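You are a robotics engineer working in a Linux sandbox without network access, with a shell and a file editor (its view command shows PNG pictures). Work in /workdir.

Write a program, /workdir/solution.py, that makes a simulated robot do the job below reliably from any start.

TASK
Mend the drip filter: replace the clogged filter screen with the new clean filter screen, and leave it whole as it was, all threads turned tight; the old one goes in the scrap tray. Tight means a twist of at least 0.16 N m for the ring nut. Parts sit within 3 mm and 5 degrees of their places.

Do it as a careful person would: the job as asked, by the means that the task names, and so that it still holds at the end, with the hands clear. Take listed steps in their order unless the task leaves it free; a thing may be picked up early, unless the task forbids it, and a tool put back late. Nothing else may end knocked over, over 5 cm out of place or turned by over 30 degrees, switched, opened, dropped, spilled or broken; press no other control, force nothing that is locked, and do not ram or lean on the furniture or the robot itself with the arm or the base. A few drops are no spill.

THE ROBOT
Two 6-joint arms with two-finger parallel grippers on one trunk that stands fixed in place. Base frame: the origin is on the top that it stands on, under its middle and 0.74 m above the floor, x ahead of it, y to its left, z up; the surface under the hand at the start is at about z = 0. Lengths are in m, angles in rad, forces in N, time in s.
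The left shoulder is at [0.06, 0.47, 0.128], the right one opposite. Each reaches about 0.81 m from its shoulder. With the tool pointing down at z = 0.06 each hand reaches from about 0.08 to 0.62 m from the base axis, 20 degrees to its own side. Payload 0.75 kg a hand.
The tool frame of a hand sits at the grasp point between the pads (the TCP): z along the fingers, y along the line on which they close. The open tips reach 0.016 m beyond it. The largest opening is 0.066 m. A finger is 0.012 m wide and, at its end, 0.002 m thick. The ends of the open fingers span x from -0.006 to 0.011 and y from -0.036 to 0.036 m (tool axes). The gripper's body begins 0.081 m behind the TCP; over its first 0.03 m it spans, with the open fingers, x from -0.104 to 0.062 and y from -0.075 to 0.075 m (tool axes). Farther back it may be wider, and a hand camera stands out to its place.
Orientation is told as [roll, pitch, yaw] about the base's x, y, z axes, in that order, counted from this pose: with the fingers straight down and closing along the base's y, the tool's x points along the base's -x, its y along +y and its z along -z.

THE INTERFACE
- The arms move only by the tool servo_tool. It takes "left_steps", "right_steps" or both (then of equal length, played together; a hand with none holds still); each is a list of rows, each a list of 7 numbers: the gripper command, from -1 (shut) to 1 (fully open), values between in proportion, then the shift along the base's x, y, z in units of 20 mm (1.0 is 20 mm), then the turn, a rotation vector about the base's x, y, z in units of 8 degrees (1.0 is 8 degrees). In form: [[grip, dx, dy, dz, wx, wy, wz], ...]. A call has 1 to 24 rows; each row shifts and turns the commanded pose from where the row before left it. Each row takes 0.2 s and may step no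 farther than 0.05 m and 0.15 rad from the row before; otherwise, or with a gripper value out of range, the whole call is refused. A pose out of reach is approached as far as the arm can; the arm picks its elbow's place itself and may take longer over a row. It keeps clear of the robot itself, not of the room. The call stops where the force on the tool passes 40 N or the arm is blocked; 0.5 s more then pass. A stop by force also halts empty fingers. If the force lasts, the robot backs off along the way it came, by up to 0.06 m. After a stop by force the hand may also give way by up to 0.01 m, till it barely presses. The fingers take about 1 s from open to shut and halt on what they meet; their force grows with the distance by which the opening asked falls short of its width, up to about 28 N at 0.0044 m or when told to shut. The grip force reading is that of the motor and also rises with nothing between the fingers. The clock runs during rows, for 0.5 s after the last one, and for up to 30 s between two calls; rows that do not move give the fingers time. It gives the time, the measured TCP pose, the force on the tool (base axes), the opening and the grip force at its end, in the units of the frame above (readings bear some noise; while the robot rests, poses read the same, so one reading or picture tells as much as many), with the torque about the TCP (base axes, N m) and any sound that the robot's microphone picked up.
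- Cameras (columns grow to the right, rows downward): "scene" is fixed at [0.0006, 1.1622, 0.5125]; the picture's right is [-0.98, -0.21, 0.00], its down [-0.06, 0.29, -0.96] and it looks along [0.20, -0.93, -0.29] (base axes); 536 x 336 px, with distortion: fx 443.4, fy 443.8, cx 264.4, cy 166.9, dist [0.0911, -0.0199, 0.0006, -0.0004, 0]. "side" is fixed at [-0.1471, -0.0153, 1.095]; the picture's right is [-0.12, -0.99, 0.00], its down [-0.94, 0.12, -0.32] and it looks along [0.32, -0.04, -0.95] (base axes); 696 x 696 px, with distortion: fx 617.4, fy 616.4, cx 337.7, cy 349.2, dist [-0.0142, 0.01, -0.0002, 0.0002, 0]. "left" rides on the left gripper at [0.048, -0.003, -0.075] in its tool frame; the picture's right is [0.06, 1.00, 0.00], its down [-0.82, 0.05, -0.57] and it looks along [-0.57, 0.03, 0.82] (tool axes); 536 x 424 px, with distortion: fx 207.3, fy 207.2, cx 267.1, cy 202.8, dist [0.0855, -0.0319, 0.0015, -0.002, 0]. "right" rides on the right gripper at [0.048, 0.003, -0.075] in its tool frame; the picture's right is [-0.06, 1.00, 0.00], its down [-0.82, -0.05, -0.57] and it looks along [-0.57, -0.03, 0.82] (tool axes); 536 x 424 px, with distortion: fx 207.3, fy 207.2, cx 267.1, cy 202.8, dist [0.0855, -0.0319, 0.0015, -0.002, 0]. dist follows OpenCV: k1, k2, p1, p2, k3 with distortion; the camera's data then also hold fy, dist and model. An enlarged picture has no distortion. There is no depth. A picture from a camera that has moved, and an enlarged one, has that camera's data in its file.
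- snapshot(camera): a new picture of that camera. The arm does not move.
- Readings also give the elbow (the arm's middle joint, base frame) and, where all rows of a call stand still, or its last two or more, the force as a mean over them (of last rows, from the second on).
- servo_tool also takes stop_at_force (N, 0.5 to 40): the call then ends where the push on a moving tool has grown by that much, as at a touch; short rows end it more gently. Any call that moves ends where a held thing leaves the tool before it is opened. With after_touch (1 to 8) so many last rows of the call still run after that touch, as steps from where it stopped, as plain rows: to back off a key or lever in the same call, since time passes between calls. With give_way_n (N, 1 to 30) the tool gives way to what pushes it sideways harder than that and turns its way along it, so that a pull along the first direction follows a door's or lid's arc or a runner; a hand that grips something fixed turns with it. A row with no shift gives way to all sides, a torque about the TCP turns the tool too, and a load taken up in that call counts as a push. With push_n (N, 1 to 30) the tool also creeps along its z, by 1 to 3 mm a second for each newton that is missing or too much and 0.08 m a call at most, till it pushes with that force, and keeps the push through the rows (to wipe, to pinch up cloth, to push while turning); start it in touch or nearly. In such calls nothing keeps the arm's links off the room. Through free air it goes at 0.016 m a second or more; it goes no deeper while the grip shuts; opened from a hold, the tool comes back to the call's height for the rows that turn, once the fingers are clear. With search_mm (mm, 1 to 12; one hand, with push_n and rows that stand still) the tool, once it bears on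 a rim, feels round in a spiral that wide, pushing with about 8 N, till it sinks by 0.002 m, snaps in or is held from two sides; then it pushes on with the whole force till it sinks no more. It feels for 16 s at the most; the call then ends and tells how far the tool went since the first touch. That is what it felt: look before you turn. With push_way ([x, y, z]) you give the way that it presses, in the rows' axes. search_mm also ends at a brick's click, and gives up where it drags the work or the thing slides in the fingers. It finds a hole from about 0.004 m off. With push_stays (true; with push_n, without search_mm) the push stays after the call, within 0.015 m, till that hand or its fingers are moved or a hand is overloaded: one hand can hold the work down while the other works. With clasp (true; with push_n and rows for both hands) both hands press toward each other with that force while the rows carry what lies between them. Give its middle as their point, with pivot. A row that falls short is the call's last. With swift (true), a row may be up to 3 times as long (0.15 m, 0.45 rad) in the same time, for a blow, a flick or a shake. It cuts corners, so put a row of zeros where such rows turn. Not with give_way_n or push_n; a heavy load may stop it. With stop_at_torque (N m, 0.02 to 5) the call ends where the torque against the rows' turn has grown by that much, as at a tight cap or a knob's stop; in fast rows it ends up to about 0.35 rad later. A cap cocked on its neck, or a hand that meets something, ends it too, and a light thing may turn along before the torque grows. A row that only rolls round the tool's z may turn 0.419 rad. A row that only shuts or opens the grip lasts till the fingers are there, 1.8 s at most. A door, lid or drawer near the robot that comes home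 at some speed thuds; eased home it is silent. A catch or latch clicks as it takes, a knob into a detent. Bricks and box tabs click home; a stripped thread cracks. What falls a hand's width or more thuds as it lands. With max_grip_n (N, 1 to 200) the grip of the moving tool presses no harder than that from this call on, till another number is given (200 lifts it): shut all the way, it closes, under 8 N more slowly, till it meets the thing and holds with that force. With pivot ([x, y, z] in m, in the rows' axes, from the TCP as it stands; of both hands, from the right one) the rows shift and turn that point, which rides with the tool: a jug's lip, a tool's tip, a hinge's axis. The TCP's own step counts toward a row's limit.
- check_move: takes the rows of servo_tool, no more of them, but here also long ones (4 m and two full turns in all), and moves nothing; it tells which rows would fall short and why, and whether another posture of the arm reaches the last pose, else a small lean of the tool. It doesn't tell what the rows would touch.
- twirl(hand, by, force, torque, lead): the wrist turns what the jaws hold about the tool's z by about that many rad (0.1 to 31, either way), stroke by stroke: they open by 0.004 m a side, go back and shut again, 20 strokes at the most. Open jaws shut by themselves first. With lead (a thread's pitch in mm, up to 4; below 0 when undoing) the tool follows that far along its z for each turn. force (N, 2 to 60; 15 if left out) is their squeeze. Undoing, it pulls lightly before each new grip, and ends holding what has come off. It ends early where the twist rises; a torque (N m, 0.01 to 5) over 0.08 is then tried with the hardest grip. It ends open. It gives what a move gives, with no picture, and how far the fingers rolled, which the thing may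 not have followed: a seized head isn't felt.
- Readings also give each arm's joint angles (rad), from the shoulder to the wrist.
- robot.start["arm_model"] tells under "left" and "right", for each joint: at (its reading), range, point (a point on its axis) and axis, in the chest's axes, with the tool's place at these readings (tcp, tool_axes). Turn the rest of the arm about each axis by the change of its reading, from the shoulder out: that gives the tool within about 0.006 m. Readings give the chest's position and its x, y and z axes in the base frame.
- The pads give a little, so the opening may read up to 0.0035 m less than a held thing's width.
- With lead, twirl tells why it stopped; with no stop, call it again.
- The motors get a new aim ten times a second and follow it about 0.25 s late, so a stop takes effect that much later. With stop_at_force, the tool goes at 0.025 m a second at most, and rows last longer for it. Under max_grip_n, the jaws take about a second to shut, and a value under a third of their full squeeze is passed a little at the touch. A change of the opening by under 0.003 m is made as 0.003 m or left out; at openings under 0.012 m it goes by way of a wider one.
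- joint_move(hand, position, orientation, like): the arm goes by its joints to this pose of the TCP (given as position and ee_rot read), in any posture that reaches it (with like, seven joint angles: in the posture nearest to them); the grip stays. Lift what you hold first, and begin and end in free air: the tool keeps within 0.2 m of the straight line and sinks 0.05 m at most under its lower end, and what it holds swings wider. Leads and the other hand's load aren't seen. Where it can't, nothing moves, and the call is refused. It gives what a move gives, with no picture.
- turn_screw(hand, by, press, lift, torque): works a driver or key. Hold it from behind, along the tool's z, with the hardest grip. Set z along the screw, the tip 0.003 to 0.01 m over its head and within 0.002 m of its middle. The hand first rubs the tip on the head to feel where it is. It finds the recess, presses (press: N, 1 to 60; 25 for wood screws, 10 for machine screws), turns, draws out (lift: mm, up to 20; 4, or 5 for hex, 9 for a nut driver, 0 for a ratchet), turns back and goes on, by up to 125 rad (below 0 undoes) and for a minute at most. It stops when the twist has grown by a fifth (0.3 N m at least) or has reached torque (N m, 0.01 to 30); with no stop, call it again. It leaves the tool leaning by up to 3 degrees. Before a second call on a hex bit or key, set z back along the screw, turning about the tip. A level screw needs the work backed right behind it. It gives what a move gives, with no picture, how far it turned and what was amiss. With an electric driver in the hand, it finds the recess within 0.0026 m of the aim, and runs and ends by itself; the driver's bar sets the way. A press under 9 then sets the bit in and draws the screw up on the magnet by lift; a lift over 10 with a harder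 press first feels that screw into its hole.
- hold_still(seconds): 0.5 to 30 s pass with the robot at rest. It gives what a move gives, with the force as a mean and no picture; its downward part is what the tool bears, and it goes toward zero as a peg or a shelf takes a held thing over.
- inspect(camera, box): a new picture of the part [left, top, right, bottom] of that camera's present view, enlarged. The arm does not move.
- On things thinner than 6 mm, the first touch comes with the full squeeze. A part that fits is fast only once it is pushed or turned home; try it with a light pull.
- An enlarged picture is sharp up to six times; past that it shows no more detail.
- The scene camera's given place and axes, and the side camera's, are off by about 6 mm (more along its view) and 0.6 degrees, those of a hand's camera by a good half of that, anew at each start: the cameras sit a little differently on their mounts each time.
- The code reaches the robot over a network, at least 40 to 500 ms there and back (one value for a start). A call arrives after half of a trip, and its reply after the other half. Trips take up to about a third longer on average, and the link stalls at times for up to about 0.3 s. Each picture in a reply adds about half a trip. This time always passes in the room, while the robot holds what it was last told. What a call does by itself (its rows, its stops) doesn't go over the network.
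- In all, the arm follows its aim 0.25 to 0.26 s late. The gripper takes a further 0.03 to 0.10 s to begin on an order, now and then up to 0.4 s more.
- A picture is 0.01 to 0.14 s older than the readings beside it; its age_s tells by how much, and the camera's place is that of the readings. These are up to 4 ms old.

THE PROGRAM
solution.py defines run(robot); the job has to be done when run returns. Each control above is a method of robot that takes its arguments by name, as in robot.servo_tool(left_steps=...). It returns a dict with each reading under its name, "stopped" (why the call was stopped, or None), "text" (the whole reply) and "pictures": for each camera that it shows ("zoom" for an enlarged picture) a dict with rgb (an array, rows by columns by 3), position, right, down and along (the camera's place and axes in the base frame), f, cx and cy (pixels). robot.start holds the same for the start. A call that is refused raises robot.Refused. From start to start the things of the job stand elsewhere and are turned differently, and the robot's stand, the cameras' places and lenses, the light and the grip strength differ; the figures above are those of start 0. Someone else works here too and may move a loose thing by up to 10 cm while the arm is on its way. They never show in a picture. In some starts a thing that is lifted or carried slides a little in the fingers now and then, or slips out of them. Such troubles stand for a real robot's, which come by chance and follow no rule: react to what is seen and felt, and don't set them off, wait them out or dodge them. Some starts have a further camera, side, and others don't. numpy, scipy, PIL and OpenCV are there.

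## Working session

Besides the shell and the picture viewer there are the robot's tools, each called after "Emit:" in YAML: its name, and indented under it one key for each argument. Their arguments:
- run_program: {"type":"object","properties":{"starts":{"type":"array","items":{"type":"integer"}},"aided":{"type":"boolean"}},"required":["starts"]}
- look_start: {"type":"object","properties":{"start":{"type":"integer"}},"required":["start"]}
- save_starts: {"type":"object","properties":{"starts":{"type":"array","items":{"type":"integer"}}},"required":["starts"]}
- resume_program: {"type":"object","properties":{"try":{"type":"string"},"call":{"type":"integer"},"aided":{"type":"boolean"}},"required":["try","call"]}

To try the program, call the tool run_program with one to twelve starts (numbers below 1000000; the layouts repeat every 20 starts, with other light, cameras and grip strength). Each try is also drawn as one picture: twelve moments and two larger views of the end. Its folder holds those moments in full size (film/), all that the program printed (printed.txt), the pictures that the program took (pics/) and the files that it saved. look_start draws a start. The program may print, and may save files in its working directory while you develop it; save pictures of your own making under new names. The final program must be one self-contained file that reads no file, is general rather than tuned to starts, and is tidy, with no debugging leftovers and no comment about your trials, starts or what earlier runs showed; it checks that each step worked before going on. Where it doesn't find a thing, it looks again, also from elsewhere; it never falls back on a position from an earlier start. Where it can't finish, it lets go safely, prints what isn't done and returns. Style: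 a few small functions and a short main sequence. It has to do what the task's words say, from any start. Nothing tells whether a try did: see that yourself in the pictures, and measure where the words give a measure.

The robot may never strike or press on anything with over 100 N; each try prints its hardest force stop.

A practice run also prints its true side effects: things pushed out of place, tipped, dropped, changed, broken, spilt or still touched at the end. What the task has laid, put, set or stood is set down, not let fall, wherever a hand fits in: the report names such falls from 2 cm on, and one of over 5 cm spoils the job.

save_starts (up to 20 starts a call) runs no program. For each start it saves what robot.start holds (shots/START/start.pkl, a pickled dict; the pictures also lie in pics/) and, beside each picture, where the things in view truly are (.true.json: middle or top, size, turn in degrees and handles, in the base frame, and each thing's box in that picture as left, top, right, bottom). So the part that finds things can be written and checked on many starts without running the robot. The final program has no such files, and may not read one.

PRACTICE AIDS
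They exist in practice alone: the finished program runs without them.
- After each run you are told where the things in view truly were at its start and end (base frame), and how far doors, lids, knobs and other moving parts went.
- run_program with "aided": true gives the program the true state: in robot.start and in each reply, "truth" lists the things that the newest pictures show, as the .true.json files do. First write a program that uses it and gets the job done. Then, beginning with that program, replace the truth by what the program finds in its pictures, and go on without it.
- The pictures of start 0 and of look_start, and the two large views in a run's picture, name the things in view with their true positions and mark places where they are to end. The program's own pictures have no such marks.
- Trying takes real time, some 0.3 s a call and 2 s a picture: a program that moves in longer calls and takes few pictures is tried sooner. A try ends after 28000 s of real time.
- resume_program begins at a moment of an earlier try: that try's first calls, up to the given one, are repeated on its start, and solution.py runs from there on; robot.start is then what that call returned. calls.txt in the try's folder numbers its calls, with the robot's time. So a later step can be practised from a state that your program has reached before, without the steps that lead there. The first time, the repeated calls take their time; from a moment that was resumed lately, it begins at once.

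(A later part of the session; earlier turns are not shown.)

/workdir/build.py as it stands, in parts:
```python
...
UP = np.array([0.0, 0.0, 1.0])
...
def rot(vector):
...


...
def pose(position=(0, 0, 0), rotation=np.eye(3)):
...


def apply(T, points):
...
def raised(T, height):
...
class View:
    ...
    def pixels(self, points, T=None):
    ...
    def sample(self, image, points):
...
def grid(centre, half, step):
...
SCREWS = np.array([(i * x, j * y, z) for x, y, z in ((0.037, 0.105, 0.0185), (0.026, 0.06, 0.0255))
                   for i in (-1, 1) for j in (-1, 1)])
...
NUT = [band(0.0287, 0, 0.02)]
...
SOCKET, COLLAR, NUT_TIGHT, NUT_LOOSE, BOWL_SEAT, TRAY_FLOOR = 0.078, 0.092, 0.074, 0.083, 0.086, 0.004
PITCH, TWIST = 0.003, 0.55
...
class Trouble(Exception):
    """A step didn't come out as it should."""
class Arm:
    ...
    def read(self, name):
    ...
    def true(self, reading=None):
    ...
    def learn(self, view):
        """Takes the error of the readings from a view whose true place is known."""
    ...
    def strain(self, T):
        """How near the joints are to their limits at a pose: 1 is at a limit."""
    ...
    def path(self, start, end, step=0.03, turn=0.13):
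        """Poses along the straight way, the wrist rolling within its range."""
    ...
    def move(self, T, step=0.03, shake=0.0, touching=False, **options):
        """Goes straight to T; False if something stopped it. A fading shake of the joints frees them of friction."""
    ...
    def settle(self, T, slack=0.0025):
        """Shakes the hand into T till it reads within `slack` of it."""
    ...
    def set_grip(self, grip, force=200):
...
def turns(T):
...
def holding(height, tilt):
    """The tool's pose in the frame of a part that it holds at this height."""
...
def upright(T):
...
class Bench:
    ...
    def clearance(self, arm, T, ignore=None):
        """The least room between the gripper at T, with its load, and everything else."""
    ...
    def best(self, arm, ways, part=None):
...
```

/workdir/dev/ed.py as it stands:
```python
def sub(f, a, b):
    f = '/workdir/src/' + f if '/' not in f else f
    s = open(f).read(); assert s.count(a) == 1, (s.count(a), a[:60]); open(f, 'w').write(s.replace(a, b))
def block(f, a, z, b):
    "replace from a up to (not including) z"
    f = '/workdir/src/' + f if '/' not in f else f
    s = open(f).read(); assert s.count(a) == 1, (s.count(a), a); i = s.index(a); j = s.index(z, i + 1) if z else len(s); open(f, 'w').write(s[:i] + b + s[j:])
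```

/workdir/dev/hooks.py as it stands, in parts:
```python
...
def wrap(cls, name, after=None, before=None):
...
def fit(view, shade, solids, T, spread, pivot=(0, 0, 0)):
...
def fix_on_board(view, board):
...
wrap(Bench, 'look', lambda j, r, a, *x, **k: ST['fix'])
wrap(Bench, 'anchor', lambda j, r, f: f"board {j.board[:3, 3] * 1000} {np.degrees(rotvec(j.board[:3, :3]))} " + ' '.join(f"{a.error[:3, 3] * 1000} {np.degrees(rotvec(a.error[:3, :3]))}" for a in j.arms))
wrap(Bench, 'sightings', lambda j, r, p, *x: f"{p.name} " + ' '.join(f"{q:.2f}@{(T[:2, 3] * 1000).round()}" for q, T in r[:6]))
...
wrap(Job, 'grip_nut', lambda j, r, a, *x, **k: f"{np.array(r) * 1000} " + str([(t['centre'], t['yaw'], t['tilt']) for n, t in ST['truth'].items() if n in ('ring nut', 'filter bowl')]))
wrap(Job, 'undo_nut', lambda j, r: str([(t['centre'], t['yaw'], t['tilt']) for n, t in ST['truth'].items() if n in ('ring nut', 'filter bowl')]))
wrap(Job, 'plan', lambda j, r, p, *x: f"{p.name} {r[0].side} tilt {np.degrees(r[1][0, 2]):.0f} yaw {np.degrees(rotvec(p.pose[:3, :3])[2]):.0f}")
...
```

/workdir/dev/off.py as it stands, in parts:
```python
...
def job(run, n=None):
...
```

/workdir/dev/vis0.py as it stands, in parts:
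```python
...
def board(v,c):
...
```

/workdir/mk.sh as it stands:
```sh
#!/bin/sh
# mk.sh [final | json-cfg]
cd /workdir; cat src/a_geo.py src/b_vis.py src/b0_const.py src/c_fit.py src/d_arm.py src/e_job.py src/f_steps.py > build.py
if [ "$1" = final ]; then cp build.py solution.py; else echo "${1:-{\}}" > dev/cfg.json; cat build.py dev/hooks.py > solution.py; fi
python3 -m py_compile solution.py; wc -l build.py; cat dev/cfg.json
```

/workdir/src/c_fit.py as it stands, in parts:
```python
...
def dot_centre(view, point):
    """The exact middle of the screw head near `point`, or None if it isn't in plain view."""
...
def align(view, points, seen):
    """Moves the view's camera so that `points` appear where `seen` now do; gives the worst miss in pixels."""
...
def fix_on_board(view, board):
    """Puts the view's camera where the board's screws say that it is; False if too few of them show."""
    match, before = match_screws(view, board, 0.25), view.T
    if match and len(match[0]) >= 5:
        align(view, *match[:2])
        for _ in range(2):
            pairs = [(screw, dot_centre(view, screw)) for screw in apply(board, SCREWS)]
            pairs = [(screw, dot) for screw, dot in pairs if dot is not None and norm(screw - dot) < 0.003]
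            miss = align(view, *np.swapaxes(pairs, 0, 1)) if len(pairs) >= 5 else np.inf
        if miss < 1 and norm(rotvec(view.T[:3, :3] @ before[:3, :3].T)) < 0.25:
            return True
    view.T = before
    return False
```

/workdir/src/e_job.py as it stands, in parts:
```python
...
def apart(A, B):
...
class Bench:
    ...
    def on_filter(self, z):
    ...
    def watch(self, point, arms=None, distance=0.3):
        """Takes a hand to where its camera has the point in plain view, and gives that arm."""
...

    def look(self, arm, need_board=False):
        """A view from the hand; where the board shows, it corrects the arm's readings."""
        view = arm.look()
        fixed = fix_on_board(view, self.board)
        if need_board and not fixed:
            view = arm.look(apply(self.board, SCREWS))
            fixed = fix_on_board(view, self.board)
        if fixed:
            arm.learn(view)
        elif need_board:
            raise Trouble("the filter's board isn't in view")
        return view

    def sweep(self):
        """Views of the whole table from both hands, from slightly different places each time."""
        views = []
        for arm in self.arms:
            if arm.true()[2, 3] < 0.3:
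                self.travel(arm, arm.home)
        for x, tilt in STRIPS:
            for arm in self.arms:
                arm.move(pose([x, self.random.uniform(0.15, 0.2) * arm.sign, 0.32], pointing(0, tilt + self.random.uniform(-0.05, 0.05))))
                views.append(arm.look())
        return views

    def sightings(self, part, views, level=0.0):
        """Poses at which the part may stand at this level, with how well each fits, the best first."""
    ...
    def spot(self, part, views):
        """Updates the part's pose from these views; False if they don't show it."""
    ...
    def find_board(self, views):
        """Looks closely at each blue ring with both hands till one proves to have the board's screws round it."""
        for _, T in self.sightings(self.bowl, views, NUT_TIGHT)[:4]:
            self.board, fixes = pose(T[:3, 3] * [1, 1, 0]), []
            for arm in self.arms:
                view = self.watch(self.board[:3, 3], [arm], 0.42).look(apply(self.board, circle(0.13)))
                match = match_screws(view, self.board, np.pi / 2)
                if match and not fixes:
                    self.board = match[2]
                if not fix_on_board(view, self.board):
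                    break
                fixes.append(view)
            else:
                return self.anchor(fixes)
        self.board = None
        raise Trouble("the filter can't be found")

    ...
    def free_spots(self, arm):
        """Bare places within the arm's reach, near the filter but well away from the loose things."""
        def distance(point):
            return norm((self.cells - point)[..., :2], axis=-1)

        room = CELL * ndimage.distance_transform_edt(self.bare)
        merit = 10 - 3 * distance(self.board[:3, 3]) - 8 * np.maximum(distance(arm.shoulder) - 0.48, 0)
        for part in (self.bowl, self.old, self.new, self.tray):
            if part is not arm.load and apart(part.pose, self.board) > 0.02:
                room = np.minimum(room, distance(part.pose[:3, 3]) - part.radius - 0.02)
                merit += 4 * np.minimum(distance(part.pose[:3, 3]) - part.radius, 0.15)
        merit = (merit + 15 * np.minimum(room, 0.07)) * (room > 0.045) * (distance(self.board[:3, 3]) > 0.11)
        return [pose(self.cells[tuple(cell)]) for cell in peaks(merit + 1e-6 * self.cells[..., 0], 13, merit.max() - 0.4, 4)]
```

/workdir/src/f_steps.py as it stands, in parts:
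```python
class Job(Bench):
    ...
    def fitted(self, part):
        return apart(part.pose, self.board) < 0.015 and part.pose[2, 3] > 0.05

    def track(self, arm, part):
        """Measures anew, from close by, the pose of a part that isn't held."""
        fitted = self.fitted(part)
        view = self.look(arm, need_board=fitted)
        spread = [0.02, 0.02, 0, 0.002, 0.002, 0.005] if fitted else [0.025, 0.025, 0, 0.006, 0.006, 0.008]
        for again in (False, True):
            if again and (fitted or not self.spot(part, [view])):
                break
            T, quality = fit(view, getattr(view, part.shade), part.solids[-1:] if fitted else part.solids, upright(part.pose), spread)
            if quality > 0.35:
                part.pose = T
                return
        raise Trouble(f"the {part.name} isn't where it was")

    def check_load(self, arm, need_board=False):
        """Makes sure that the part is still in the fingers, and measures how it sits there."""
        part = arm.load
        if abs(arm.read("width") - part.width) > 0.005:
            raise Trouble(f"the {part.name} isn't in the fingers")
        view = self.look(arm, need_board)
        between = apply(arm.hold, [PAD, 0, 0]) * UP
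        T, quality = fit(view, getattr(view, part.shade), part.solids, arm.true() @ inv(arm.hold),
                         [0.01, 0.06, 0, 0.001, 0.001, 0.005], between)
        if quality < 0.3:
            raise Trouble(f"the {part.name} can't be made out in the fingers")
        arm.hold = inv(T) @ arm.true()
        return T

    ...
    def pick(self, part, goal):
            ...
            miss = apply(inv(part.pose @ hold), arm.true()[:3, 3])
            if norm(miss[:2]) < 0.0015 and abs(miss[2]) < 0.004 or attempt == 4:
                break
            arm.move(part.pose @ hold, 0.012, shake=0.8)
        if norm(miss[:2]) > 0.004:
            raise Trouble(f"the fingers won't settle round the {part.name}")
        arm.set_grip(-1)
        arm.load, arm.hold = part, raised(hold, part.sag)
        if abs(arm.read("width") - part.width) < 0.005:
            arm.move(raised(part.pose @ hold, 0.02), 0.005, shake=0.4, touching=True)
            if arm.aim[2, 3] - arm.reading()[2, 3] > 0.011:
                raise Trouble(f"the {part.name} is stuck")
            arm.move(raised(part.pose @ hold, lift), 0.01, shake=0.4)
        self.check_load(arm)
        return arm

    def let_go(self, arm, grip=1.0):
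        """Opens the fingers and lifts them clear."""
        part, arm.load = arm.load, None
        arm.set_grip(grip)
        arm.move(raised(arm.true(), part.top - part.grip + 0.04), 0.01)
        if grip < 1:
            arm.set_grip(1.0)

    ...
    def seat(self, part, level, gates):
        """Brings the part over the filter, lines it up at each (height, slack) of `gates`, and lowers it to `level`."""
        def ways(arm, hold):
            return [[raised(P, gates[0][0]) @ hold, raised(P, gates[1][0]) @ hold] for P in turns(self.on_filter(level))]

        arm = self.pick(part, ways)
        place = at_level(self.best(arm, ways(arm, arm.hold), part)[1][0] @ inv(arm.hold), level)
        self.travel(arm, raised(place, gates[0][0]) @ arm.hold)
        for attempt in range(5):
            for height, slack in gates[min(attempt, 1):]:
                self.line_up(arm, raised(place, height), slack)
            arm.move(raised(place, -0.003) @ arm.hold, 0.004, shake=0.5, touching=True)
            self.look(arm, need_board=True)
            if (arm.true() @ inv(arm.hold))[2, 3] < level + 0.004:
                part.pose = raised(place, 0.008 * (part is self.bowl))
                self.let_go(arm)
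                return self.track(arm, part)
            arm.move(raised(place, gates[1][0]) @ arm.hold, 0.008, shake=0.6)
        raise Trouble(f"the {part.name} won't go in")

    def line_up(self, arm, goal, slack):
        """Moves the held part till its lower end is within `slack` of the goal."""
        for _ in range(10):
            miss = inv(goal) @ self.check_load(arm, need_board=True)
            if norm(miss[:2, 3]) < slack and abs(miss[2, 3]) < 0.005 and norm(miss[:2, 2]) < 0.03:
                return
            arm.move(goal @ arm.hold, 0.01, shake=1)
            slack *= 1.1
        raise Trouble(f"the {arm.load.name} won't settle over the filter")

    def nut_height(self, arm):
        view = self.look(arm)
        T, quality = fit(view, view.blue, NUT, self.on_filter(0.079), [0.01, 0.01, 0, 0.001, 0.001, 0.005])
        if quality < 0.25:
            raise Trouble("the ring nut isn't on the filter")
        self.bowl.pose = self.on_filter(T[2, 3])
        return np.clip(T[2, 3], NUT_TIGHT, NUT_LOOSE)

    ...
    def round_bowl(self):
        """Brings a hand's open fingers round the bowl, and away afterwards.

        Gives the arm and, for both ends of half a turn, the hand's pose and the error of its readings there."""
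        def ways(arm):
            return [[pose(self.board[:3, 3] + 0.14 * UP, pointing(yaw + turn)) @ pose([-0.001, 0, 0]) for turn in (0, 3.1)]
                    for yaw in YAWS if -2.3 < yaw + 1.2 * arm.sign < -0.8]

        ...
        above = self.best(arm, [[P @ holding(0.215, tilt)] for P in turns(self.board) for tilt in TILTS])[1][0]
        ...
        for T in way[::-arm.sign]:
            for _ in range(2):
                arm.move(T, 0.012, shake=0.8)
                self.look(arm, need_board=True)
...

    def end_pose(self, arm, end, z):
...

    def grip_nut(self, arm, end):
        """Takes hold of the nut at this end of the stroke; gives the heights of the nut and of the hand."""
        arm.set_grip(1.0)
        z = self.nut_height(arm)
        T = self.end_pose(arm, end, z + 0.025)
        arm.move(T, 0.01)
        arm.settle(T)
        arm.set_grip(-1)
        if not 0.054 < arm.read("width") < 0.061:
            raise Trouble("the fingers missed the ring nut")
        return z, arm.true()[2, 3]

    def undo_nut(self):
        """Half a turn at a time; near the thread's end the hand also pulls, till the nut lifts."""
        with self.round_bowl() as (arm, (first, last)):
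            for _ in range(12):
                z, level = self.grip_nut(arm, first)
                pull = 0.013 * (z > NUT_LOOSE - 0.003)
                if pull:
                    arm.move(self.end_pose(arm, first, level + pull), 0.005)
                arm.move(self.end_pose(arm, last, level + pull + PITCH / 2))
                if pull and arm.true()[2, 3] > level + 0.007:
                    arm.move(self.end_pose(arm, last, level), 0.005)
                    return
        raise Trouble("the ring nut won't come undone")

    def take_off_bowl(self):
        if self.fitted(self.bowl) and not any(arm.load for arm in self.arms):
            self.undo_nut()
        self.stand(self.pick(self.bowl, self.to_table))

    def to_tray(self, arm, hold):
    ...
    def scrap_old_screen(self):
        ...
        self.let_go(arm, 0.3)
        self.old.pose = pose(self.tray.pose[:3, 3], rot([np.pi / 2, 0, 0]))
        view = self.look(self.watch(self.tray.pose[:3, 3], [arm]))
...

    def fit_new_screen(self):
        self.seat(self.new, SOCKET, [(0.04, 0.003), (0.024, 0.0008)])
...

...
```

View /workdir/v/m.png

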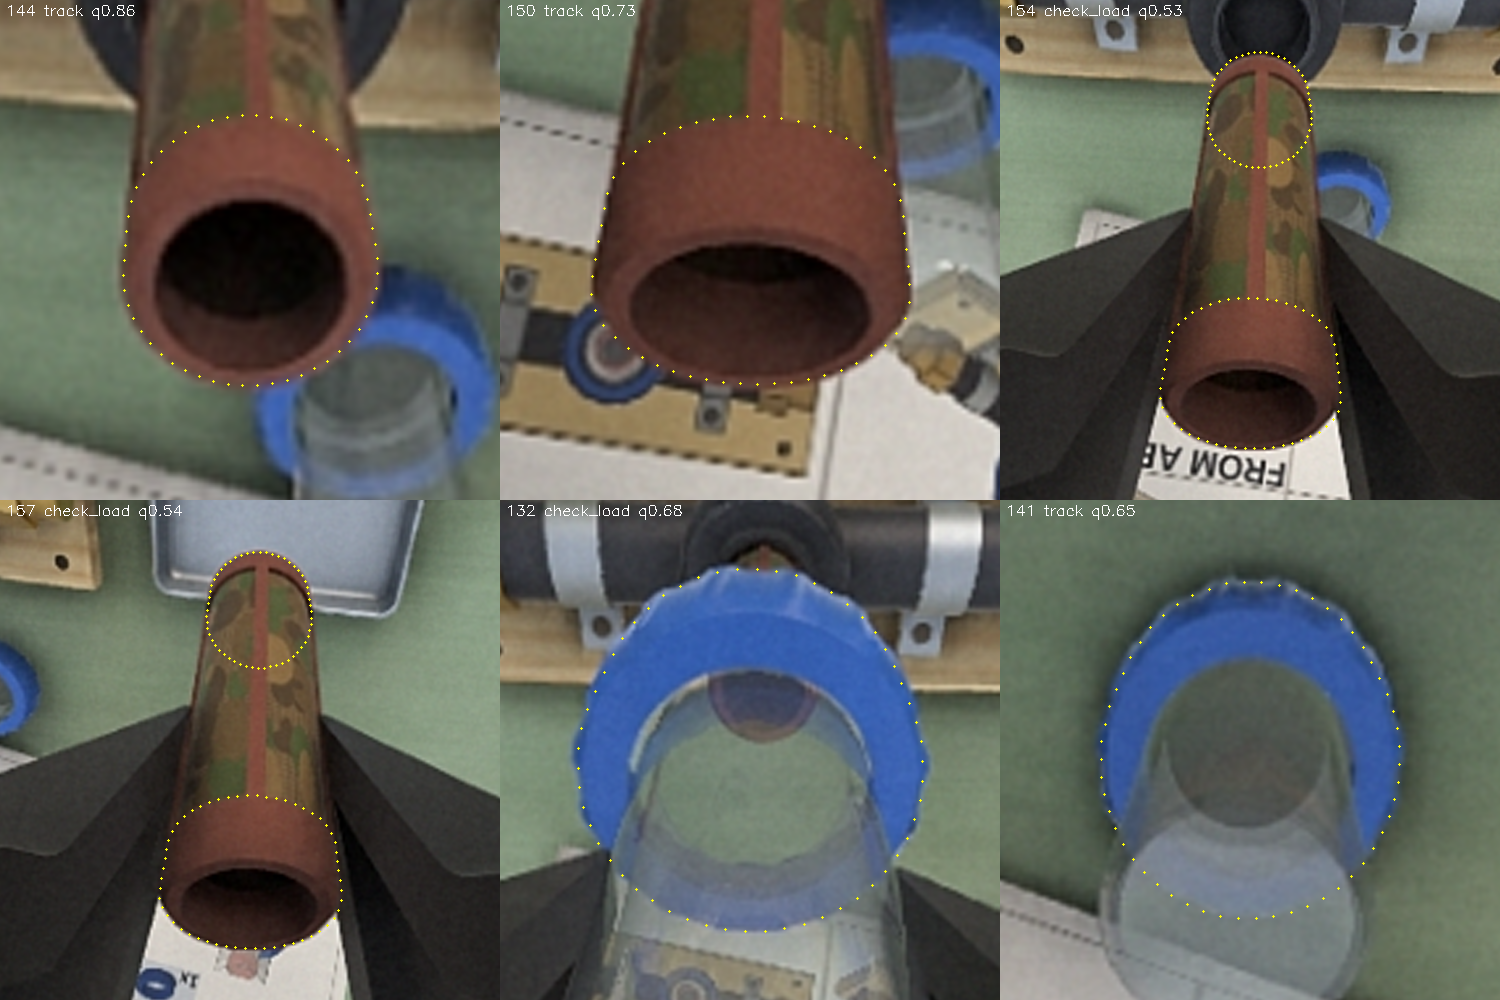

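```bash
cd /workdir && python3 - <<'E'
import sys; sys.path.insert(0,'dev')
from ed import *
block('c_fit.py','        for _ in range(2):\n            pairs','        if miss < 1 and','''        for slack in (4, 0.7):
            pairs = [(screw, dot_centre(view, screw)) for screw in apply(board, SCREWS)]
            pairs = [pair for pair in pairs if pair[1] is not None and norm(np.diff(view.pixels(pair), axis=0)) < slack]
            miss = align(view, *np.swapaxes(pairs, 0, 1)) if len(pairs) >= 5 else np.inf
''')
sub('e_job.py',"        for _, T in self.sightings(self.bowl, views, NUT_TIGHT)[:4]:\n","        for T in [T for _, T in self.sightings(self.bowl, views, NUT_TIGHT) if norm(T[:2, 3]) < 0.45][:4]:\n")
sub('f_steps.py',"""        view = self.look(arm, need_board=fitted)
        spread = [0.02, 0.02, 0, 0.002, 0.002, 0.005] if fitted else [0.025, 0.025, 0, 0.006, 0.006, 0.008]
""","""        view, spread = self.look(arm), [0.02, 0.02, 0, 0.005, 0.005, 0.006]
""")
block('f_steps.py','        if abs(arm.read("width") - part.width) < 0.005:','    def let_go','''        if abs(arm.read("width") - part.width) < 0.005:
            arm.move(raised(part.pose @ hold, 0.028), 0.005, shake=0.4, touching=True, stop_at_force=20)
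            if arm.true()[2, 3] < (part.pose @ hold)[2, 3] + 0.017:
                arm.move(part.pose @ hold, 0.005)
                self.let_go(arm)
                raise Trouble(f"the {part.name} is stuck")
            arm.move(raised(part.pose @ hold, lift), 0.01, shake=0.4)
        self.check_load(arm)
        return arm

''')
sub('f_steps.py',"""        T, quality = fit(view, view.blue, NUT, self.on_filter(0.079), [0.01, 0.01, 0, 0.001, 0.001, 0.005])""",
"""        T, quality = fit(view, view.blue, NUT, self.on_filter(0.083), [0.02, 0.02, 0, 0.0015, 0.0015, 0.007])""")
sub('f_steps.py',"        return np.clip(T[2, 3], NUT_TIGHT, NUT_LOOSE)","        return T[2, 3]")
block('f_steps.py','    def grip_nut','    def take_off_bowl','''    def grip_nut(self, arm, end):
        """Takes hold of the nut at this end of the stroke, as deep as the bowl allows; gives the nut's height and the hand's."""
        arm.set_grip(1.0)
        z = self.nut_height(arm)
        T = self.end_pose(arm, end, np.clip(z + 0.021, 0.099, NUT_LOOSE + 0.021))
        arm.move(T, 0.01)
        arm.settle(T)
        arm.set_grip(-1)
        if not 0.054 < arm.read("width") < 0.061:
            raise Trouble("the fingers missed the ring nut")
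        return z, arm.true()[2, 3]

    def nut_lifts(self, arm):
        """Pulls at the gripped nut, and lets it down again."""
        start = arm.true(arm.aim)
        arm.move(raised(start, 0.01), 0.005, shake=0.4, touching=True)
        lifted = self.nut_height(arm) > NUT_LOOSE + 0.003
        arm.move(raised(start, -0.004), 0.005)
        return lifted

    def undo_nut(self):
        with self.round_bowl() as (arm, (first, last)):
            for _ in range(14):
                z, level = self.grip_nut(arm, first)
                nearly = z > NUT_LOOSE - 0.0035
                arm.move(self.end_pose(arm, last, level + PITCH / 2), stop_at_torque=0.35 if nearly else 0.9)
                if nearly and self.nut_lifts(arm):
                    return
        raise Trouble("the ring nut won't come undone")

''')
block('f_steps.py',"        self.old.pose = pose(self.tray.pose[:3, 3], rot([np.pi / 2, 0, 0]))",'    def fit_new_screen','''        self.old.pose = None
        view = self.look(self.watch(self.tray.pose[:3, 3], [arm]))
        self.spot(self.tray, [view])
        if (view.sample(view.red, apply(self.tray.pose, grid(0.016 * UP, 0.055, 0.001))) > 0.35).sum() < 100:
            raise Trouble("the clogged screen isn't in the tray")

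''')
sub('f_steps.py',"        return apart(part.pose, self.board) < 0.015 and","        return part.pose is not None and apart(part.pose, self.board) < 0.015 and")
sub('e_job.py',"            if part is not arm.load and apart(","            if part is not arm.load and part.pose is not None and apart(")
h='/workdir/dev/hooks.py'
sub(h,"wrap(Job, 'undo_nut'","wrap(Job, 'nut_lifts', lambda j, r, a: r)\nwrap(Job, 'undo_nut'")
E
./mk.sh '{"to":"survey"}'
```

```text
928 build.py
{"to":"survey"}
```

Emit:
run_program:
  starts: [1,6,7,8,9,10,11,13,14,15,16,17]
  aided: true

```text
start 1: the program ran to its end; ended at 28 s after 20 calls; force stops 0; side effects: none; picture: runs/022_start1/film.png
truly, at the start (base frame, m): clean filter screen middle [0.429, -0.016, 0.043], turned -171.0 degrees; filter bowl middle [0.32, 0.0, 0.128], turned -90.0 degrees; ring nut middle [0.32, 0.0, 0.084], turned -90.0 degrees; clogged filter screen middle [0.32, 0.0, 0.121], turned -90.0 degrees; scrap tray top [0.31, 0.22, 0.004], turned -90.0 degrees; scrap tray middle [0.31, 0.22, 0.014], turned -90.0 degrees
truly, at the end (base frame, m): clean filter screen middle [0.429, -0.016, 0.043], turned -171.0 degrees; filter bowl middle [0.32, 0.0, 0.128], turned -90.0 degrees; ring nut middle [0.32, 0.0, 0.084], turned -90.0 degrees; clogged filter screen middle [0.32, 0.0, 0.121], turned -90.0 degrees; scrap tray top [0.31, 0.22, 0.004], turned -90.0 degrees; scrap tray middle [0.31, 0.22, 0.014], turned -90.0 degrees
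The filter is mended.

start 6: the program ran to its end; ended at 33 s after 20 calls; force stops 0; side effects: none; picture: runs/022_start6/film.png
truly, at the start (base frame, m): clean filter screen middle [0.215, -0.085, 0.043], turned -83.0 degrees; filter bowl middle [0.27, 0.1, 0.128], turned -90.0 degrees; ring nut middle [0.27, 0.1, 0.084], turned -90.0 degrees; clogged filter screen middle [0.27, 0.1, 0.121], turned -90.0 degrees; scrap tray top [0.26, 0.32, 0.004], turned -90.0 degrees; scrap tray middle [0.26, 0.32, 0.014], turned -90.0 degrees; drip filter leaflet middle [0.59, 0.113, 0.133], turned -86.0 degrees
truly, at the end (base frame, m): clean filter screen middle [0.215, -0.085, 0.043], turned -83.0 degrees; filter bowl middle [0.27, 0.1, 0.128], turned -90.0 degrees; ring nut middle [0.27, 0.1, 0.084], turned -90.0 degrees; clogged filter screen middle [0.27, 0.1, 0.121], turned -90.0 degrees; scrap tray top [0.26, 0.32, 0.004], turned -90.0 degrees; scrap tray middle [0.26, 0.32, 0.014], turned -90.0 degrees
The filter is mended.

start 7: the program ran to its end; ended at 34 s after 20 calls; force stops 0; side effects: none; picture: runs/022_start7/film.png
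truly, at the start (base frame, m): clean filter screen middle [0.082, -0.19, 0.043], turned -159.0 degrees; filter bowl middle [0.22, 0.05, 0.128], turned -90.0 degrees; ring nut middle [0.22, 0.05, 0.084], turned -90.0 degrees; clogged filter screen middle [0.22, 0.05, 0.121], turned -90.0 degrees; scrap tray top [0.21, 0.27, 0.004], turned -90.0 degrees; drip filter leaflet middle [0.417, 0.069, 0.133], turned -100.0 degrees; scrap tray middle [0.21, 0.27, 0.014], turned -90.0 degrees
truly, at the end (base frame, m): clean filter screen middle [0.082, -0.19, 0.043], turned -159.0 degrees; filter bowl middle [0.22, 0.05, 0.128], turned -90.0 degrees; ring nut middle [0.22, 0.05, 0.084], turned -90.0 degrees; clogged filter screen middle [0.22, 0.05, 0.121], turned -90.0 degrees; scrap tray top [0.21, 0.27, 0.004], turned -90.0 degrees; scrap tray middle [0.21, 0.27, 0.014], turned -90.0 degrees
The filter is mended.

start 8: the program ran to its end; ended at 36 s after 20 calls; force stops 0; side effects: none; picture: runs/022_start8/film.png
truly, at the start (base frame, m): clean filter screen middle [0.105, -0.25, 0.043], turned 131.0 degrees; filter bowl middle [0.32, -0.05, 0.128], turned -90.0 degrees; ring nut middle [0.32, -0.05, 0.084], turned -90.0 degrees; clogged filter screen middle [0.32, -0.05, 0.121], turned -90.0 degrees; scrap tray top [0.31, 0.17, 0.004], turned -90.0 degrees; scrap tray middle [0.31, 0.17, 0.014], turned -90.0 degrees; drip filter leaflet middle [0.624, 0.05, 0.133], turned -82.0 degrees
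truly, at the end (base frame, m): clean filter screen middle [0.105, -0.25, 0.043], turned 131.0 degrees; filter bowl middle [0.32, -0.05, 0.128], turned -90.0 degrees; ring nut middle [0.32, -0.05, 0.084], turned -90.0 degrees; clogged filter screen middle [0.32, -0.05, 0.121], turned -90.0 degrees; scrap tray top [0.31, 0.17, 0.004], turned -90.0 degrees; scrap tray middle [0.31, 0.17, 0.014], turned -90.0 degrees
The filter is mended.

start 9: the program ran to its end; ended at 28 s after 20 calls; force stops 0; side effects: none; picture: runs/022_start9/film.png
truly, at the start (base frame, m): clean filter screen middle [0.098, -0.05, 0.043], turned -24.0 degrees; filter bowl middle [0.17, 0.0, 0.128], turned -90.0 degrees; ring nut middle [0.17, 0.0, 0.084], turned -90.0 degrees; clogged filter screen middle [0.17, 0.0, 0.121], turned -90.0 degrees; scrap tray top [0.16, 0.22, 0.004], turned -90.0 degrees; drip filter leaflet middle [0.472, 0.056, 0.133], turned -109.0 degrees; scrap tray middle [0.16, 0.22, 0.014], turned -90.0 degrees
truly, at the end (base frame, m): clean filter screen middle [0.098, -0.05, 0.043], turned -24.0 degrees; filter bowl middle [0.17, 0.0, 0.128], turned -90.0 degrees; ring nut middle [0.17, 0.0, 0.084], turned -90.0 degrees; clogged filter screen middle [0.17, 0.0, 0.121], turned -90.0 degrees; scrap tray top [0.16, 0.22, 0.004], turned -90.0 degrees; scrap tray middle [0.16, 0.22, 0.014], turned -90.0 degrees
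The filter is mended.

start 10: the program ran to its end; ended at 38 s after 20 calls; force stops 0; side effects: none; picture: runs/022_start10/film.png
truly, at the start (base frame, m): clean filter screen middle [0.043, -0.081, 0.043], turned 74.0 degrees; filter bowl middle [0.17, 0.05, 0.128], turned -90.0 degrees; ring nut middle [0.17, 0.05, 0.084], turned -90.0 degrees; clogged filter screen middle [0.17, 0.05, 0.121], turned -90.0 degrees; scrap tray top [0.16, 0.27, 0.004], turned -90.0 degrees; scrap tray middle [0.16, 0.27, 0.014], turned -90.0 degrees
truly, at the end (base frame, m): clean filter screen middle [0.043, -0.081, 0.043], turned 74.0 degrees; filter bowl middle [0.17, 0.05, 0.128], turned -90.0 degrees; ring nut middle [0.17, 0.05, 0.084], turned -90.0 degrees; clogged filter screen middle [0.17, 0.05, 0.121], turned -90.0 degrees; scrap tray top [0.16, 0.27, 0.004], turned -90.0 degrees; scrap tray middle [0.16, 0.27, 0.014], turned -90.0 degrees
The filter is mended.

start 11: the program ran to its end; ended at 28 s after 20 calls; force stops 0; side effects: none; picture: runs/022_start11/film.png
truly, at the start (base frame, m): clean filter screen middle [0.283, -0.247, 0.043], turned -141.0 degrees; filter bowl middle [0.27, 0.0, 0.128], turned -90.0 degrees; ring nut middle [0.27, 0.0, 0.084], turned -90.0 degrees; clogged filter screen middle [0.27, 0.0, 0.121], turned -90.0 degrees; scrap tray top [0.26, 0.22, 0.004], turned -90.0 degrees; scrap tray middle [0.26, 0.22, 0.014], turned -90.0 degrees; drip filter leaflet middle [0.527, 0.056, 0.133], turned -106.0 degrees
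truly, at the end (base frame, m): clean filter screen middle [0.283, -0.247, 0.043], turned -141.0 degrees; filter bowl middle [0.27, 0.0, 0.128], turned -90.0 degrees; ring nut middle [0.27, 0.0, 0.084], turned -90.0 degrees; clogged filter screen middle [0.27, 0.0, 0.121], turned -90.0 degrees; scrap tray top [0.26, 0.22, 0.004], turned -90.0 degrees; scrap tray middle [0.26, 0.22, 0.014], turned -90.0 degrees
The filter is mended.

start 13: the program ran to its end; ended at 31 s after 20 calls; force stops 0; side effects: none; picture: runs/022_start13/film.png
truly, at the start (base frame, m): clean filter screen middle [0.356, -0.13, 0.043], turned -5.0 degrees; filter bowl middle [0.27, -0.05, 0.128], turned -90.0 degrees; ring nut middle [0.27, -0.05, 0.084], turned -90.0 degrees; clogged filter screen middle [0.27, -0.05, 0.121], turned -90.0 degrees; scrap tray top [0.26, 0.17, 0.004], turned -90.0 degrees; scrap tray middle [0.26, 0.17, 0.014], turned -90.0 degrees; drip filter leaflet middle [0.571, 0.001, 0.133], turned -96.0 degrees
truly, at the end (base frame, m): clean filter screen middle [0.356, -0.13, 0.043], turned -5.0 degrees; filter bowl middle [0.27, -0.05, 0.128], turned -90.0 degrees; ring nut middle [0.27, -0.05, 0.084], turned -90.0 degrees; clogged filter screen middle [0.27, -0.05, 0.121], turned -90.0 degrees; scrap tray top [0.26, 0.17, 0.004], turned -90.0 degrees; scrap tray middle [0.26, 0.17, 0.014], turned -90.0 degrees
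The filter is mended.

start 14: the program ran to its end; ended at 32 s after 20 calls; force stops 0; side effects: none; picture: runs/022_start14/film.png
truly, at the start (base frame, m): clean filter screen middle [0.036, -0.083, 0.043], turned 168.0 degrees; filter bowl middle [0.22, 0.0, 0.128], turned -90.0 degrees; ring nut middle [0.22, 0.0, 0.084], turned -90.0 degrees; clogged filter screen middle [0.22, 0.0, 0.121], turned -90.0 degrees; scrap tray top [0.21, 0.22, 0.004], turned -90.0 degrees; scrap tray middle [0.21, 0.22, 0.014], turned -90.0 degrees; drip filter leaflet middle [0.496, -0.068, 0.133], turned -87.0 degrees
truly, at the end (base frame, m): clean filter screen middle [0.036, -0.083, 0.043], turned 168.0 degrees; filter bowl middle [0.22, 0.0, 0.128], turned -90.0 degrees; ring nut middle [0.22, 0.0, 0.084], turned -90.0 degrees; clogged filter screen middle [0.22, 0.0, 0.121], turned -90.0 degrees; scrap tray top [0.21, 0.22, 0.004], turned -90.0 degrees; scrap tray middle [0.21, 0.22, 0.014], turned -90.0 degrees
The filter is mended.

start 15: the program ran to its end; ended at 30 s after 20 calls; force stops 0; side effects: none; picture: runs/022_start15/film.png
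truly, at the start (base frame, m): clean filter screen middle [0.147, 0.061, 0.043], turned -66.0 degrees; filter bowl middle [0.27, 0.0, 0.128], turned -90.0 degrees; ring nut middle [0.27, 0.0, 0.084], turned -90.0 degrees; clogged filter screen middle [0.27, 0.0, 0.121], turned -90.0 degrees; scrap tray top [0.26, 0.22, 0.004], turned -90.0 degrees; scrap tray middle [0.26, 0.22, 0.014], turned -90.0 degrees; drip filter leaflet middle [0.519, -0.034, 0.133], turned -100.0 degrees
truly, at the end (base frame, m): clean filter screen middle [0.147, 0.061, 0.043], turned -66.0 degrees; filter bowl middle [0.27, 0.0, 0.128], turned -90.0 degrees; ring nut middle [0.27, 0.0, 0.084], turned -90.0 degrees; clogged filter screen middle [0.27, 0.0, 0.121], turned -90.0 degrees; scrap tray top [0.26, 0.22, 0.004], turned -90.0 degrees; scrap tray middle [0.26, 0.22, 0.014], turned -90.0 degrees
The filter is mended.

start 16: the program ran to its end; ended at 35 s after 21 calls; force stops 0; side effects: none; picture: runs/022_start16/film.png
truly, at the start (base frame, m): clean filter screen middle [0.327, -0.243, 0.043], turned -5.0 degrees; filter bowl middle [0.32, -0.1, 0.128], turned -90.0 degrees; ring nut middle [0.32, -0.1, 0.084], turned -90.0 degrees; clogged filter screen middle [0.32, -0.1, 0.121], turned -90.0 degrees; scrap tray top [0.31, 0.12, 0.004], turned -90.0 degrees
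truly, at the end (base frame, m): clean filter screen middle [0.327, -0.243, 0.043], turned -5.0 degrees; filter bowl middle [0.32, -0.1, 0.128], turned -90.0 degrees; ring nut middle [0.32, -0.1, 0.084], turned -90.0 degrees; clogged filter screen middle [0.32, -0.1, 0.121], turned -90.0 degrees; scrap tray top [0.31, 0.12, 0.004], turned -90.0 degrees
The filter is mended.

start 17: the program ran to its end; ended at 34 s after 20 calls; force stops 0; side effects: none; picture: runs/022_start17/film.png
truly, at the start (base frame, m): clean filter screen middle [0.093, -0.205, 0.043], turned -120.0 degrees; filter bowl middle [0.27, 0.0, 0.128], turned -90.0 degrees; ring nut middle [0.27, 0.0, 0.084], turned -90.0 degrees; clogged filter screen middle [0.27, 0.0, 0.121], turned -90.0 degrees; scrap tray top [0.26, 0.22, 0.004], turned -90.0 degrees; scrap tray middle [0.26, 0.22, 0.014], turned -90.0 degrees; drip filter leaflet middle [0.489, 0.012, 0.133], turned -89.0 degrees
truly, at the end (base frame, m): clean filter screen middle [0.093, -0.205, 0.043], turned -120.0 degrees; filter bowl middle [0.27, 0.0, 0.128], turned -90.0 degrees; ring nut middle [0.27, 0.0, 0.084], turned -90.0 degrees; clogged filter screen middle [0.27, 0.0, 0.121], turned -90.0 degrees; scrap tray top [0.26, 0.22, 0.004], turned -90.0 degrees; scrap tray middle [0.26, 0.22, 0.014], turned -90.0 degrees
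The filter is mended.
```

```bash
cd /workdir && cat > dev/t13.py <<'E'
from off import *
import time
RUNS=['020_start0','020_start2','019_start3','020_start4','019_start5','019_start12']+[f'022_start{i}' for i in (1,6,7,8,9,10,11,13,14,15,16,17)]
def vis(j,arm,T):
    u,v=arm.camera.pixels(apply(j.board,SCREWS),T@arm.camera.T).T
    return int(np.sum((abs(u-268)<255)&(v>8)))
def yaw(T): return round(np.degrees(np.arctan2(-T[0,1],T[1,1])))
def desc(j,arm,way,part): return f"y{yaw(way[0])} s{max(arm.strain(T) for T in way):.2f} r{min(j.clearance(arm,T,part) for T in way)*1000:.0f}"
def plan(j,part,goal,lift,seat=False):
    try: arm,hold=j.plan(part,goal,lift)
    except Trouble: return None,None,'FAIL'
    c,w=j.best(arm,goal(arm,raised(hold,part.sag)),part)
    return arm,w[-1]@inv(raised(hold,part.sag)),f"{arm.side[0]} t{np.degrees(hold[0,2]):.0f} {desc(j,arm,[part.pose@hold,raised(part.pose,lift)@hold],part)} > {desc(j,arm,w,part)}"+(f" v{[vis(j,arm,T) for T in w]}" if seat else '')
if __name__=='__main__':
  for r in RUNS:
    j=job(r); t=time.time(); out=[]
    def ways(level,g): return lambda arm,hold: [[raised(P,g[0])@hold,raised(P,g[1])@hold] for P in turns(j.on_filter(level))]
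    j.bowl.pose=j.on_filter(.083); a,P,s=plan(j,j.bowl,j.to_table,.118); out.append(s+f" @{P[:2,3].round(2)}" if a else s)
    if a: j.bowl.pose=P
    out.append(plan(j,j.old,j.to_tray,.065)[2]); j.old.pose=None
    out.append(plan(j,j.new,ways(SOCKET,(.04,.024)),.073,1)[2]); j.new.pose=j.on_filter(SOCKET)
    out.append(plan(j,j.bowl,ways(.074,(.116,.03)),.086,1)[2])
    print(r[9:],j.c[:2],' | '.join(out))
E
cd dev; time python3 t13.py
```

```text
0 [0.22 0.05] l t6 y-1 s0.79 r25 > y0 s0.55 r45 @[0.34 0.1 ] | l t11 y-1 s0.63 r30 > y-2 s0.48 r9 | r t11 y45 s0.52 r35 > y14 s0.89 r46 v[7, 7] | l t6 y0 s0.56 r34 > y-16 s0.78 r57 v[8, 8]
2 [0.17 0.  ] l t6 y2 s0.89 r25 > y15 s0.58 r45 @[0.28 0.05] | l t11 y2 s0.74 r30 > y3 s0.48 r9 | r t0 y45 s0.40 r17 > y2 s0.74 r46 v[8, 8] | l t6 y15 s0.58 r34 > y2 s0.89 r57 v[8, 8]
3 [0.22 0.05] l t0 y0 s0.78 r25 > y-75 s0.43 r19 @[0.11 0.06] | l t11 y0 s0.58 r30 > y1 s0.48 r9 | l t0 y0 s0.76 r26 > y0 s0.56 r46 v[8, 8] | l t0 y-75 s0.44 r15 > y0 s0.78 r57 v[8, 8]
4 [ 0.32 -0.05] r t6 y0 s0.93 r25 > y0 s0.44 r31 @[ 0.32 -0.24] | l t22 y-30 s0.93 r31 > y-1 s0.54 r7 | r t0 y0 s0.49 r13 > y0 s0.77 r46 v[8, 8] | r t6 y30 s0.45 r34 > y0 s0.93 r57 v[8, 8]
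5 [0.17 0.05] l t6 y1 s0.71 r25 > y0 s0.38 r45 @[0.37 0.21] | l t11 y1 s0.62 r30 > y31 s0.66 r9 | l t0 y-15 s0.80 r19 > y1 s0.56 r46 v[8, 8] | l t0 y0 s0.42 r34 > y1 s0.73 r57 v[8, 8]
12 [ 0.17 -0.05] r t0 y-3 s0.73 r25 > y-15 s0.50 r38 @[ 0.23 -0.21] | l t17 y-33 s0.88 r31 > y-6 s0.43 r8 | FAIL | r t0 y-15 s0.50 r27 > y-3 s0.73 r57 v[8, 8]
1 [0.32 0.  ] r t17 y30 s0.93 r26 > y0 s0.45 r46 @[ 0.43 -0.17] | l t17 y-30 s0.83 r31 > y-1 s0.48 r8 | r t17 y45 s0.82 r15 > y30 s0.74 r47 v[6, 6] | r t17 y0 s0.46 r35 > y30 s0.93 r58 v[5, 6]
6 [0.27 0.1 ] l t6 y1 s0.64 r25 > y0 s0.53 r45 @[0.39 0.13] | l t11 y1 s0.47 r30 > y2 s0.47 r9 | l t11 y-60 s0.91 r19 > y1 s0.46 r46 v[7, 7] | l t0 y0 s0.60 r34 > y1 s0.68 r57 v[8, 8]
7 [0.22 0.05] l t0 y0 s0.77 r25 > y-75 s0.41 r16 @[0.1  0.06] | l t11 y0 s0.58 r30 > y46 s0.58 r9 | r t11 y15 s0.63 r27 > y15 s0.90 r46 v[7, 7] | l t0 y-75 s0.43 r11 > y0 s0.77 r57 v[8, 8]
8 [ 0.32 -0.05] r t6 y-2 s0.92 r25 > y0 s0.57 r45 @[ 0.44 -0.17] | r t6 y-2 s0.80 r30 > y43 s0.87 r3 | r t0 y0 s0.66 r29 > y-2 s0.77 r46 v[8, 8] | r t6 y0 s0.61 r34 > y-2 s0.92 r57 v[8, 8]
9 [0.17 0.  ] l t6 y1 s0.90 r25 > y0 s0.57 r45 @[0.29 0.05] | l t11 y1 s0.75 r30 > y3 s0.47 r9 | r t0 y0 s0.63 r6 > y1 s0.73 r46 v[8, 8] | l t6 y0 s0.61 r34 > y1 s0.90 r57 v[8, 8]
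10 [0.17 0.05] l t6 y0 s0.69 r25 > y0 s0.53 r45 @[0.29 0.05] | l t11 y0 s0.60 r30 > y1 s0.54 r9 | l t6 y-60 s0.90 r19 > y0 s0.56 r46 v[8, 8] | l t0 y0 s0.57 r34 > y0 s0.71 r57 v[8, 8]
11 [0.27 0.  ] r t11 y14 s0.95 r25 > y75 s0.47 r45 @[ 0.15 -0.  ] | l t11 y-1 s0.87 r30 > y-1 s0.48 r9 | r t6 y0 s0.49 r24 > y-1 s0.82 r46 v[8, 8] | r t11 y75 s0.48 r34 > y29 s0.92 r57 v[6, 6]
13 [ 0.27 -0.05] r t6 y0 s0.85 r25 > y0 s0.53 r45 @[ 0.24 -0.23] | l t17 y-30 s0.94 r31 > y0 s0.51 r8 | r t0 y0 s0.51 r27 > y0 s0.69 r46 v[8, 8] | r t6 y0 s0.53 r34 > y0 s0.85 r57 v[8, 8]
14 [0.22 0.  ] l t6 y2 s0.93 r25 > y0 s0.48 r45 @[0.44 0.22] | l t11 y2 s0.78 r30 > y2 s0.46 r9 | l t-6 y-30 s0.81 r2 > y2 s0.77 r46 v[8, 8] | l t6 y0 s0.49 r34 > y2 s0.93 r57 v[8, 8]
15 [0.27 0.  ] r t11 y15 s0.96 r25 > y0 s0.61 r45 @[ 0.16 -0.1 ] | l t11 y0 s0.88 r30 > y0 s0.48 r9 | l t6 y0 s0.59 r20 > y0 s0.84 r46 v[8, 8] | r t11 y0 s0.62 r34 > y30 s0.93 r57 v[6, 6]
16 [ 0.32 -0.1 ] r t6 y1 s0.78 r25 > y0 s0.59 r45 @[ 0.45 -0.19] | r t0 y1 s0.70 r30 > y31 s0.92 r11 | r t0 y90 s0.41 r23 > y1 s0.62 r46 v[8, 8] | r t6 y0 s0.62 r34 > y1 s0.78 r57 v[8, 8]
17 [0.27 0.  ] r t11 y14 s0.93 r25 > y30 s0.50 r36 @[ 0.27 -0.18] | l t11 y-16 s0.82 r30 > y-1 s0.51 r9 | r t6 y0 s0.62 r25 > y-1 s0.80 r46 v[8, 8] | r t11 y30 s0.54 r25 > y14 s0.93 r57 v[6, 7]
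real	0m35.276s
user	0m35.334s
sys	0m0.099s
```

```bash
cd /workdir/dev && cat > t14.py <<'E'
from t13 import *
j=job('019_start12'); part=j.new; j.old.pose=None; j.bowl.pose=pose([.23,-.21,0]); print(part.pose[:3,3], j.board[:3,3])
for arm in j.arms:
  for tilt in (-.3,0,.2,.4):
    hold=holding(part.grip,tilt)
    c,way=j.best(arm,[[P@hold,raised(P,.07)@hold] for P in turns(upright(part.pose))],part)
    print(arm.side,tilt,round(c,1),desc(j,arm,way,part))
ims=[]
for r in ('019_start12','022_start14','022_start1'):
    j=job(r); h=cv2.applyColorMap(np.uint8(np.clip(j.heights/.15,0,1)*255),cv2.COLORMAP_JET); h[~j.bare]//=2
    p=((j.new.pose[:3,3]-j.cells[0,0])[:2]/CELL).round().astype(int); h[p[0],p[1]]=255
    ims.append(cv2.resize(h[35:175,40:200][::-1,::-1],None,fx=3.3,fy=3.3,interpolation=cv2.INTER_NEAREST))
cv2.imwrite('/workdir/v/m.png',np.hstack(ims))
E
rm -f ../v/m.png; python3 t14.py
```

```text
[0.21  0.008 0.   ] [ 0.173 -0.046  0.   ]
left -0.3 51.2 y15 s0.71 r-28
left 0 51.0 y15 s0.71 r-29
left 0.2 51.1 y0 s0.66 r-30
left 0.4 51.3 y0 s0.67 r-30
right -0.3 51.3 y15 s0.83 r-28
right 0 51.0 y15 s0.68 r-29
right 0.2 51.1 y0 s0.62 r-30
right 0.4 51.3 y15 s0.55 r-21
```

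View /workdir/v/m.png

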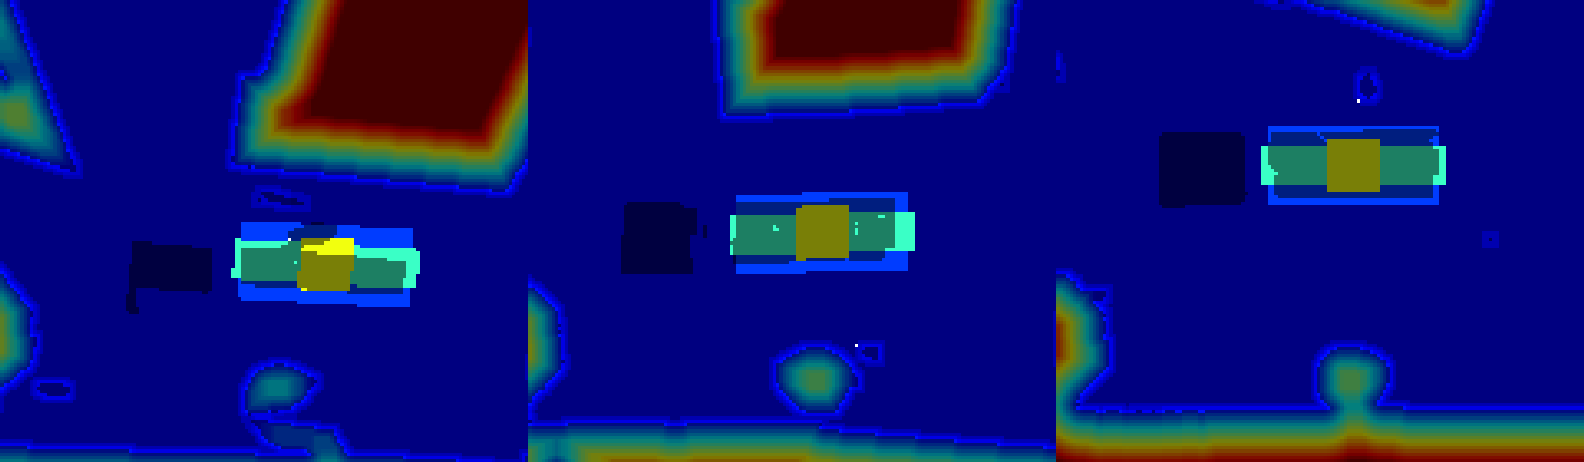

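```bash
cd /workdir && python3 - <<'E'
import sys; sys.path.insert(0,'dev')
from ed import *
block('e_job.py','    def look(self, arm','    def sweep','''    def look(self, arm):
        """A view from the hand; where the board shows, it corrects the arm's readings."""
        view = arm.look()
        if fix_on_board(view, self.board):
            arm.learn(view)
        return view

    def take_bearings(self, arm):
        """Corrects the arm's readings by an enlarged view of the board, and gives that view."""
        view = arm.look(apply(self.board, SCREWS))
        if not fix_on_board(view, self.board):
            raise Trouble("the filter's board isn't in view")
        arm.learn(view)
        return view

''')
s=open('src/f_steps.py').read()
s=s.replace("def check_load(self, arm, need_board=False)","def check_load(self, arm)").replace("self.look(arm, need_board)","self.look(arm)").replace("self.check_load(arm, need_board=True)","self.check_load(arm)")
s=s.replace("""            self.look(arm, need_board=True)
            if (arm.true() @ inv(arm.hold))""","""            self.look(arm)
            if (arm.true() @ inv(arm.hold))""")
s=s.replace("""        self.look(arm, need_board=True)
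        arm.settle(above, 0.004)
        self.look(arm, need_board=True)
""","""        self.take_bearings(arm)
        arm.settle(above, 0.004)
        self.take_bearings(arm)
""").replace("                self.look(arm, need_board=True)","                self.take_bearings(arm)")
open('src/f_steps.py','w').write(s)
h='/workdir/dev/hooks.py'
sub(h,"wrap(Bench, 'anchor'","wrap(Bench, 'take_bearings', lambda j, r, a: ST['fix'])\nwrap(Bench, 'anchor'")
E
grep -n need_board src/*.py; ./mk.sh
```

```text
930 build.py
{}
```

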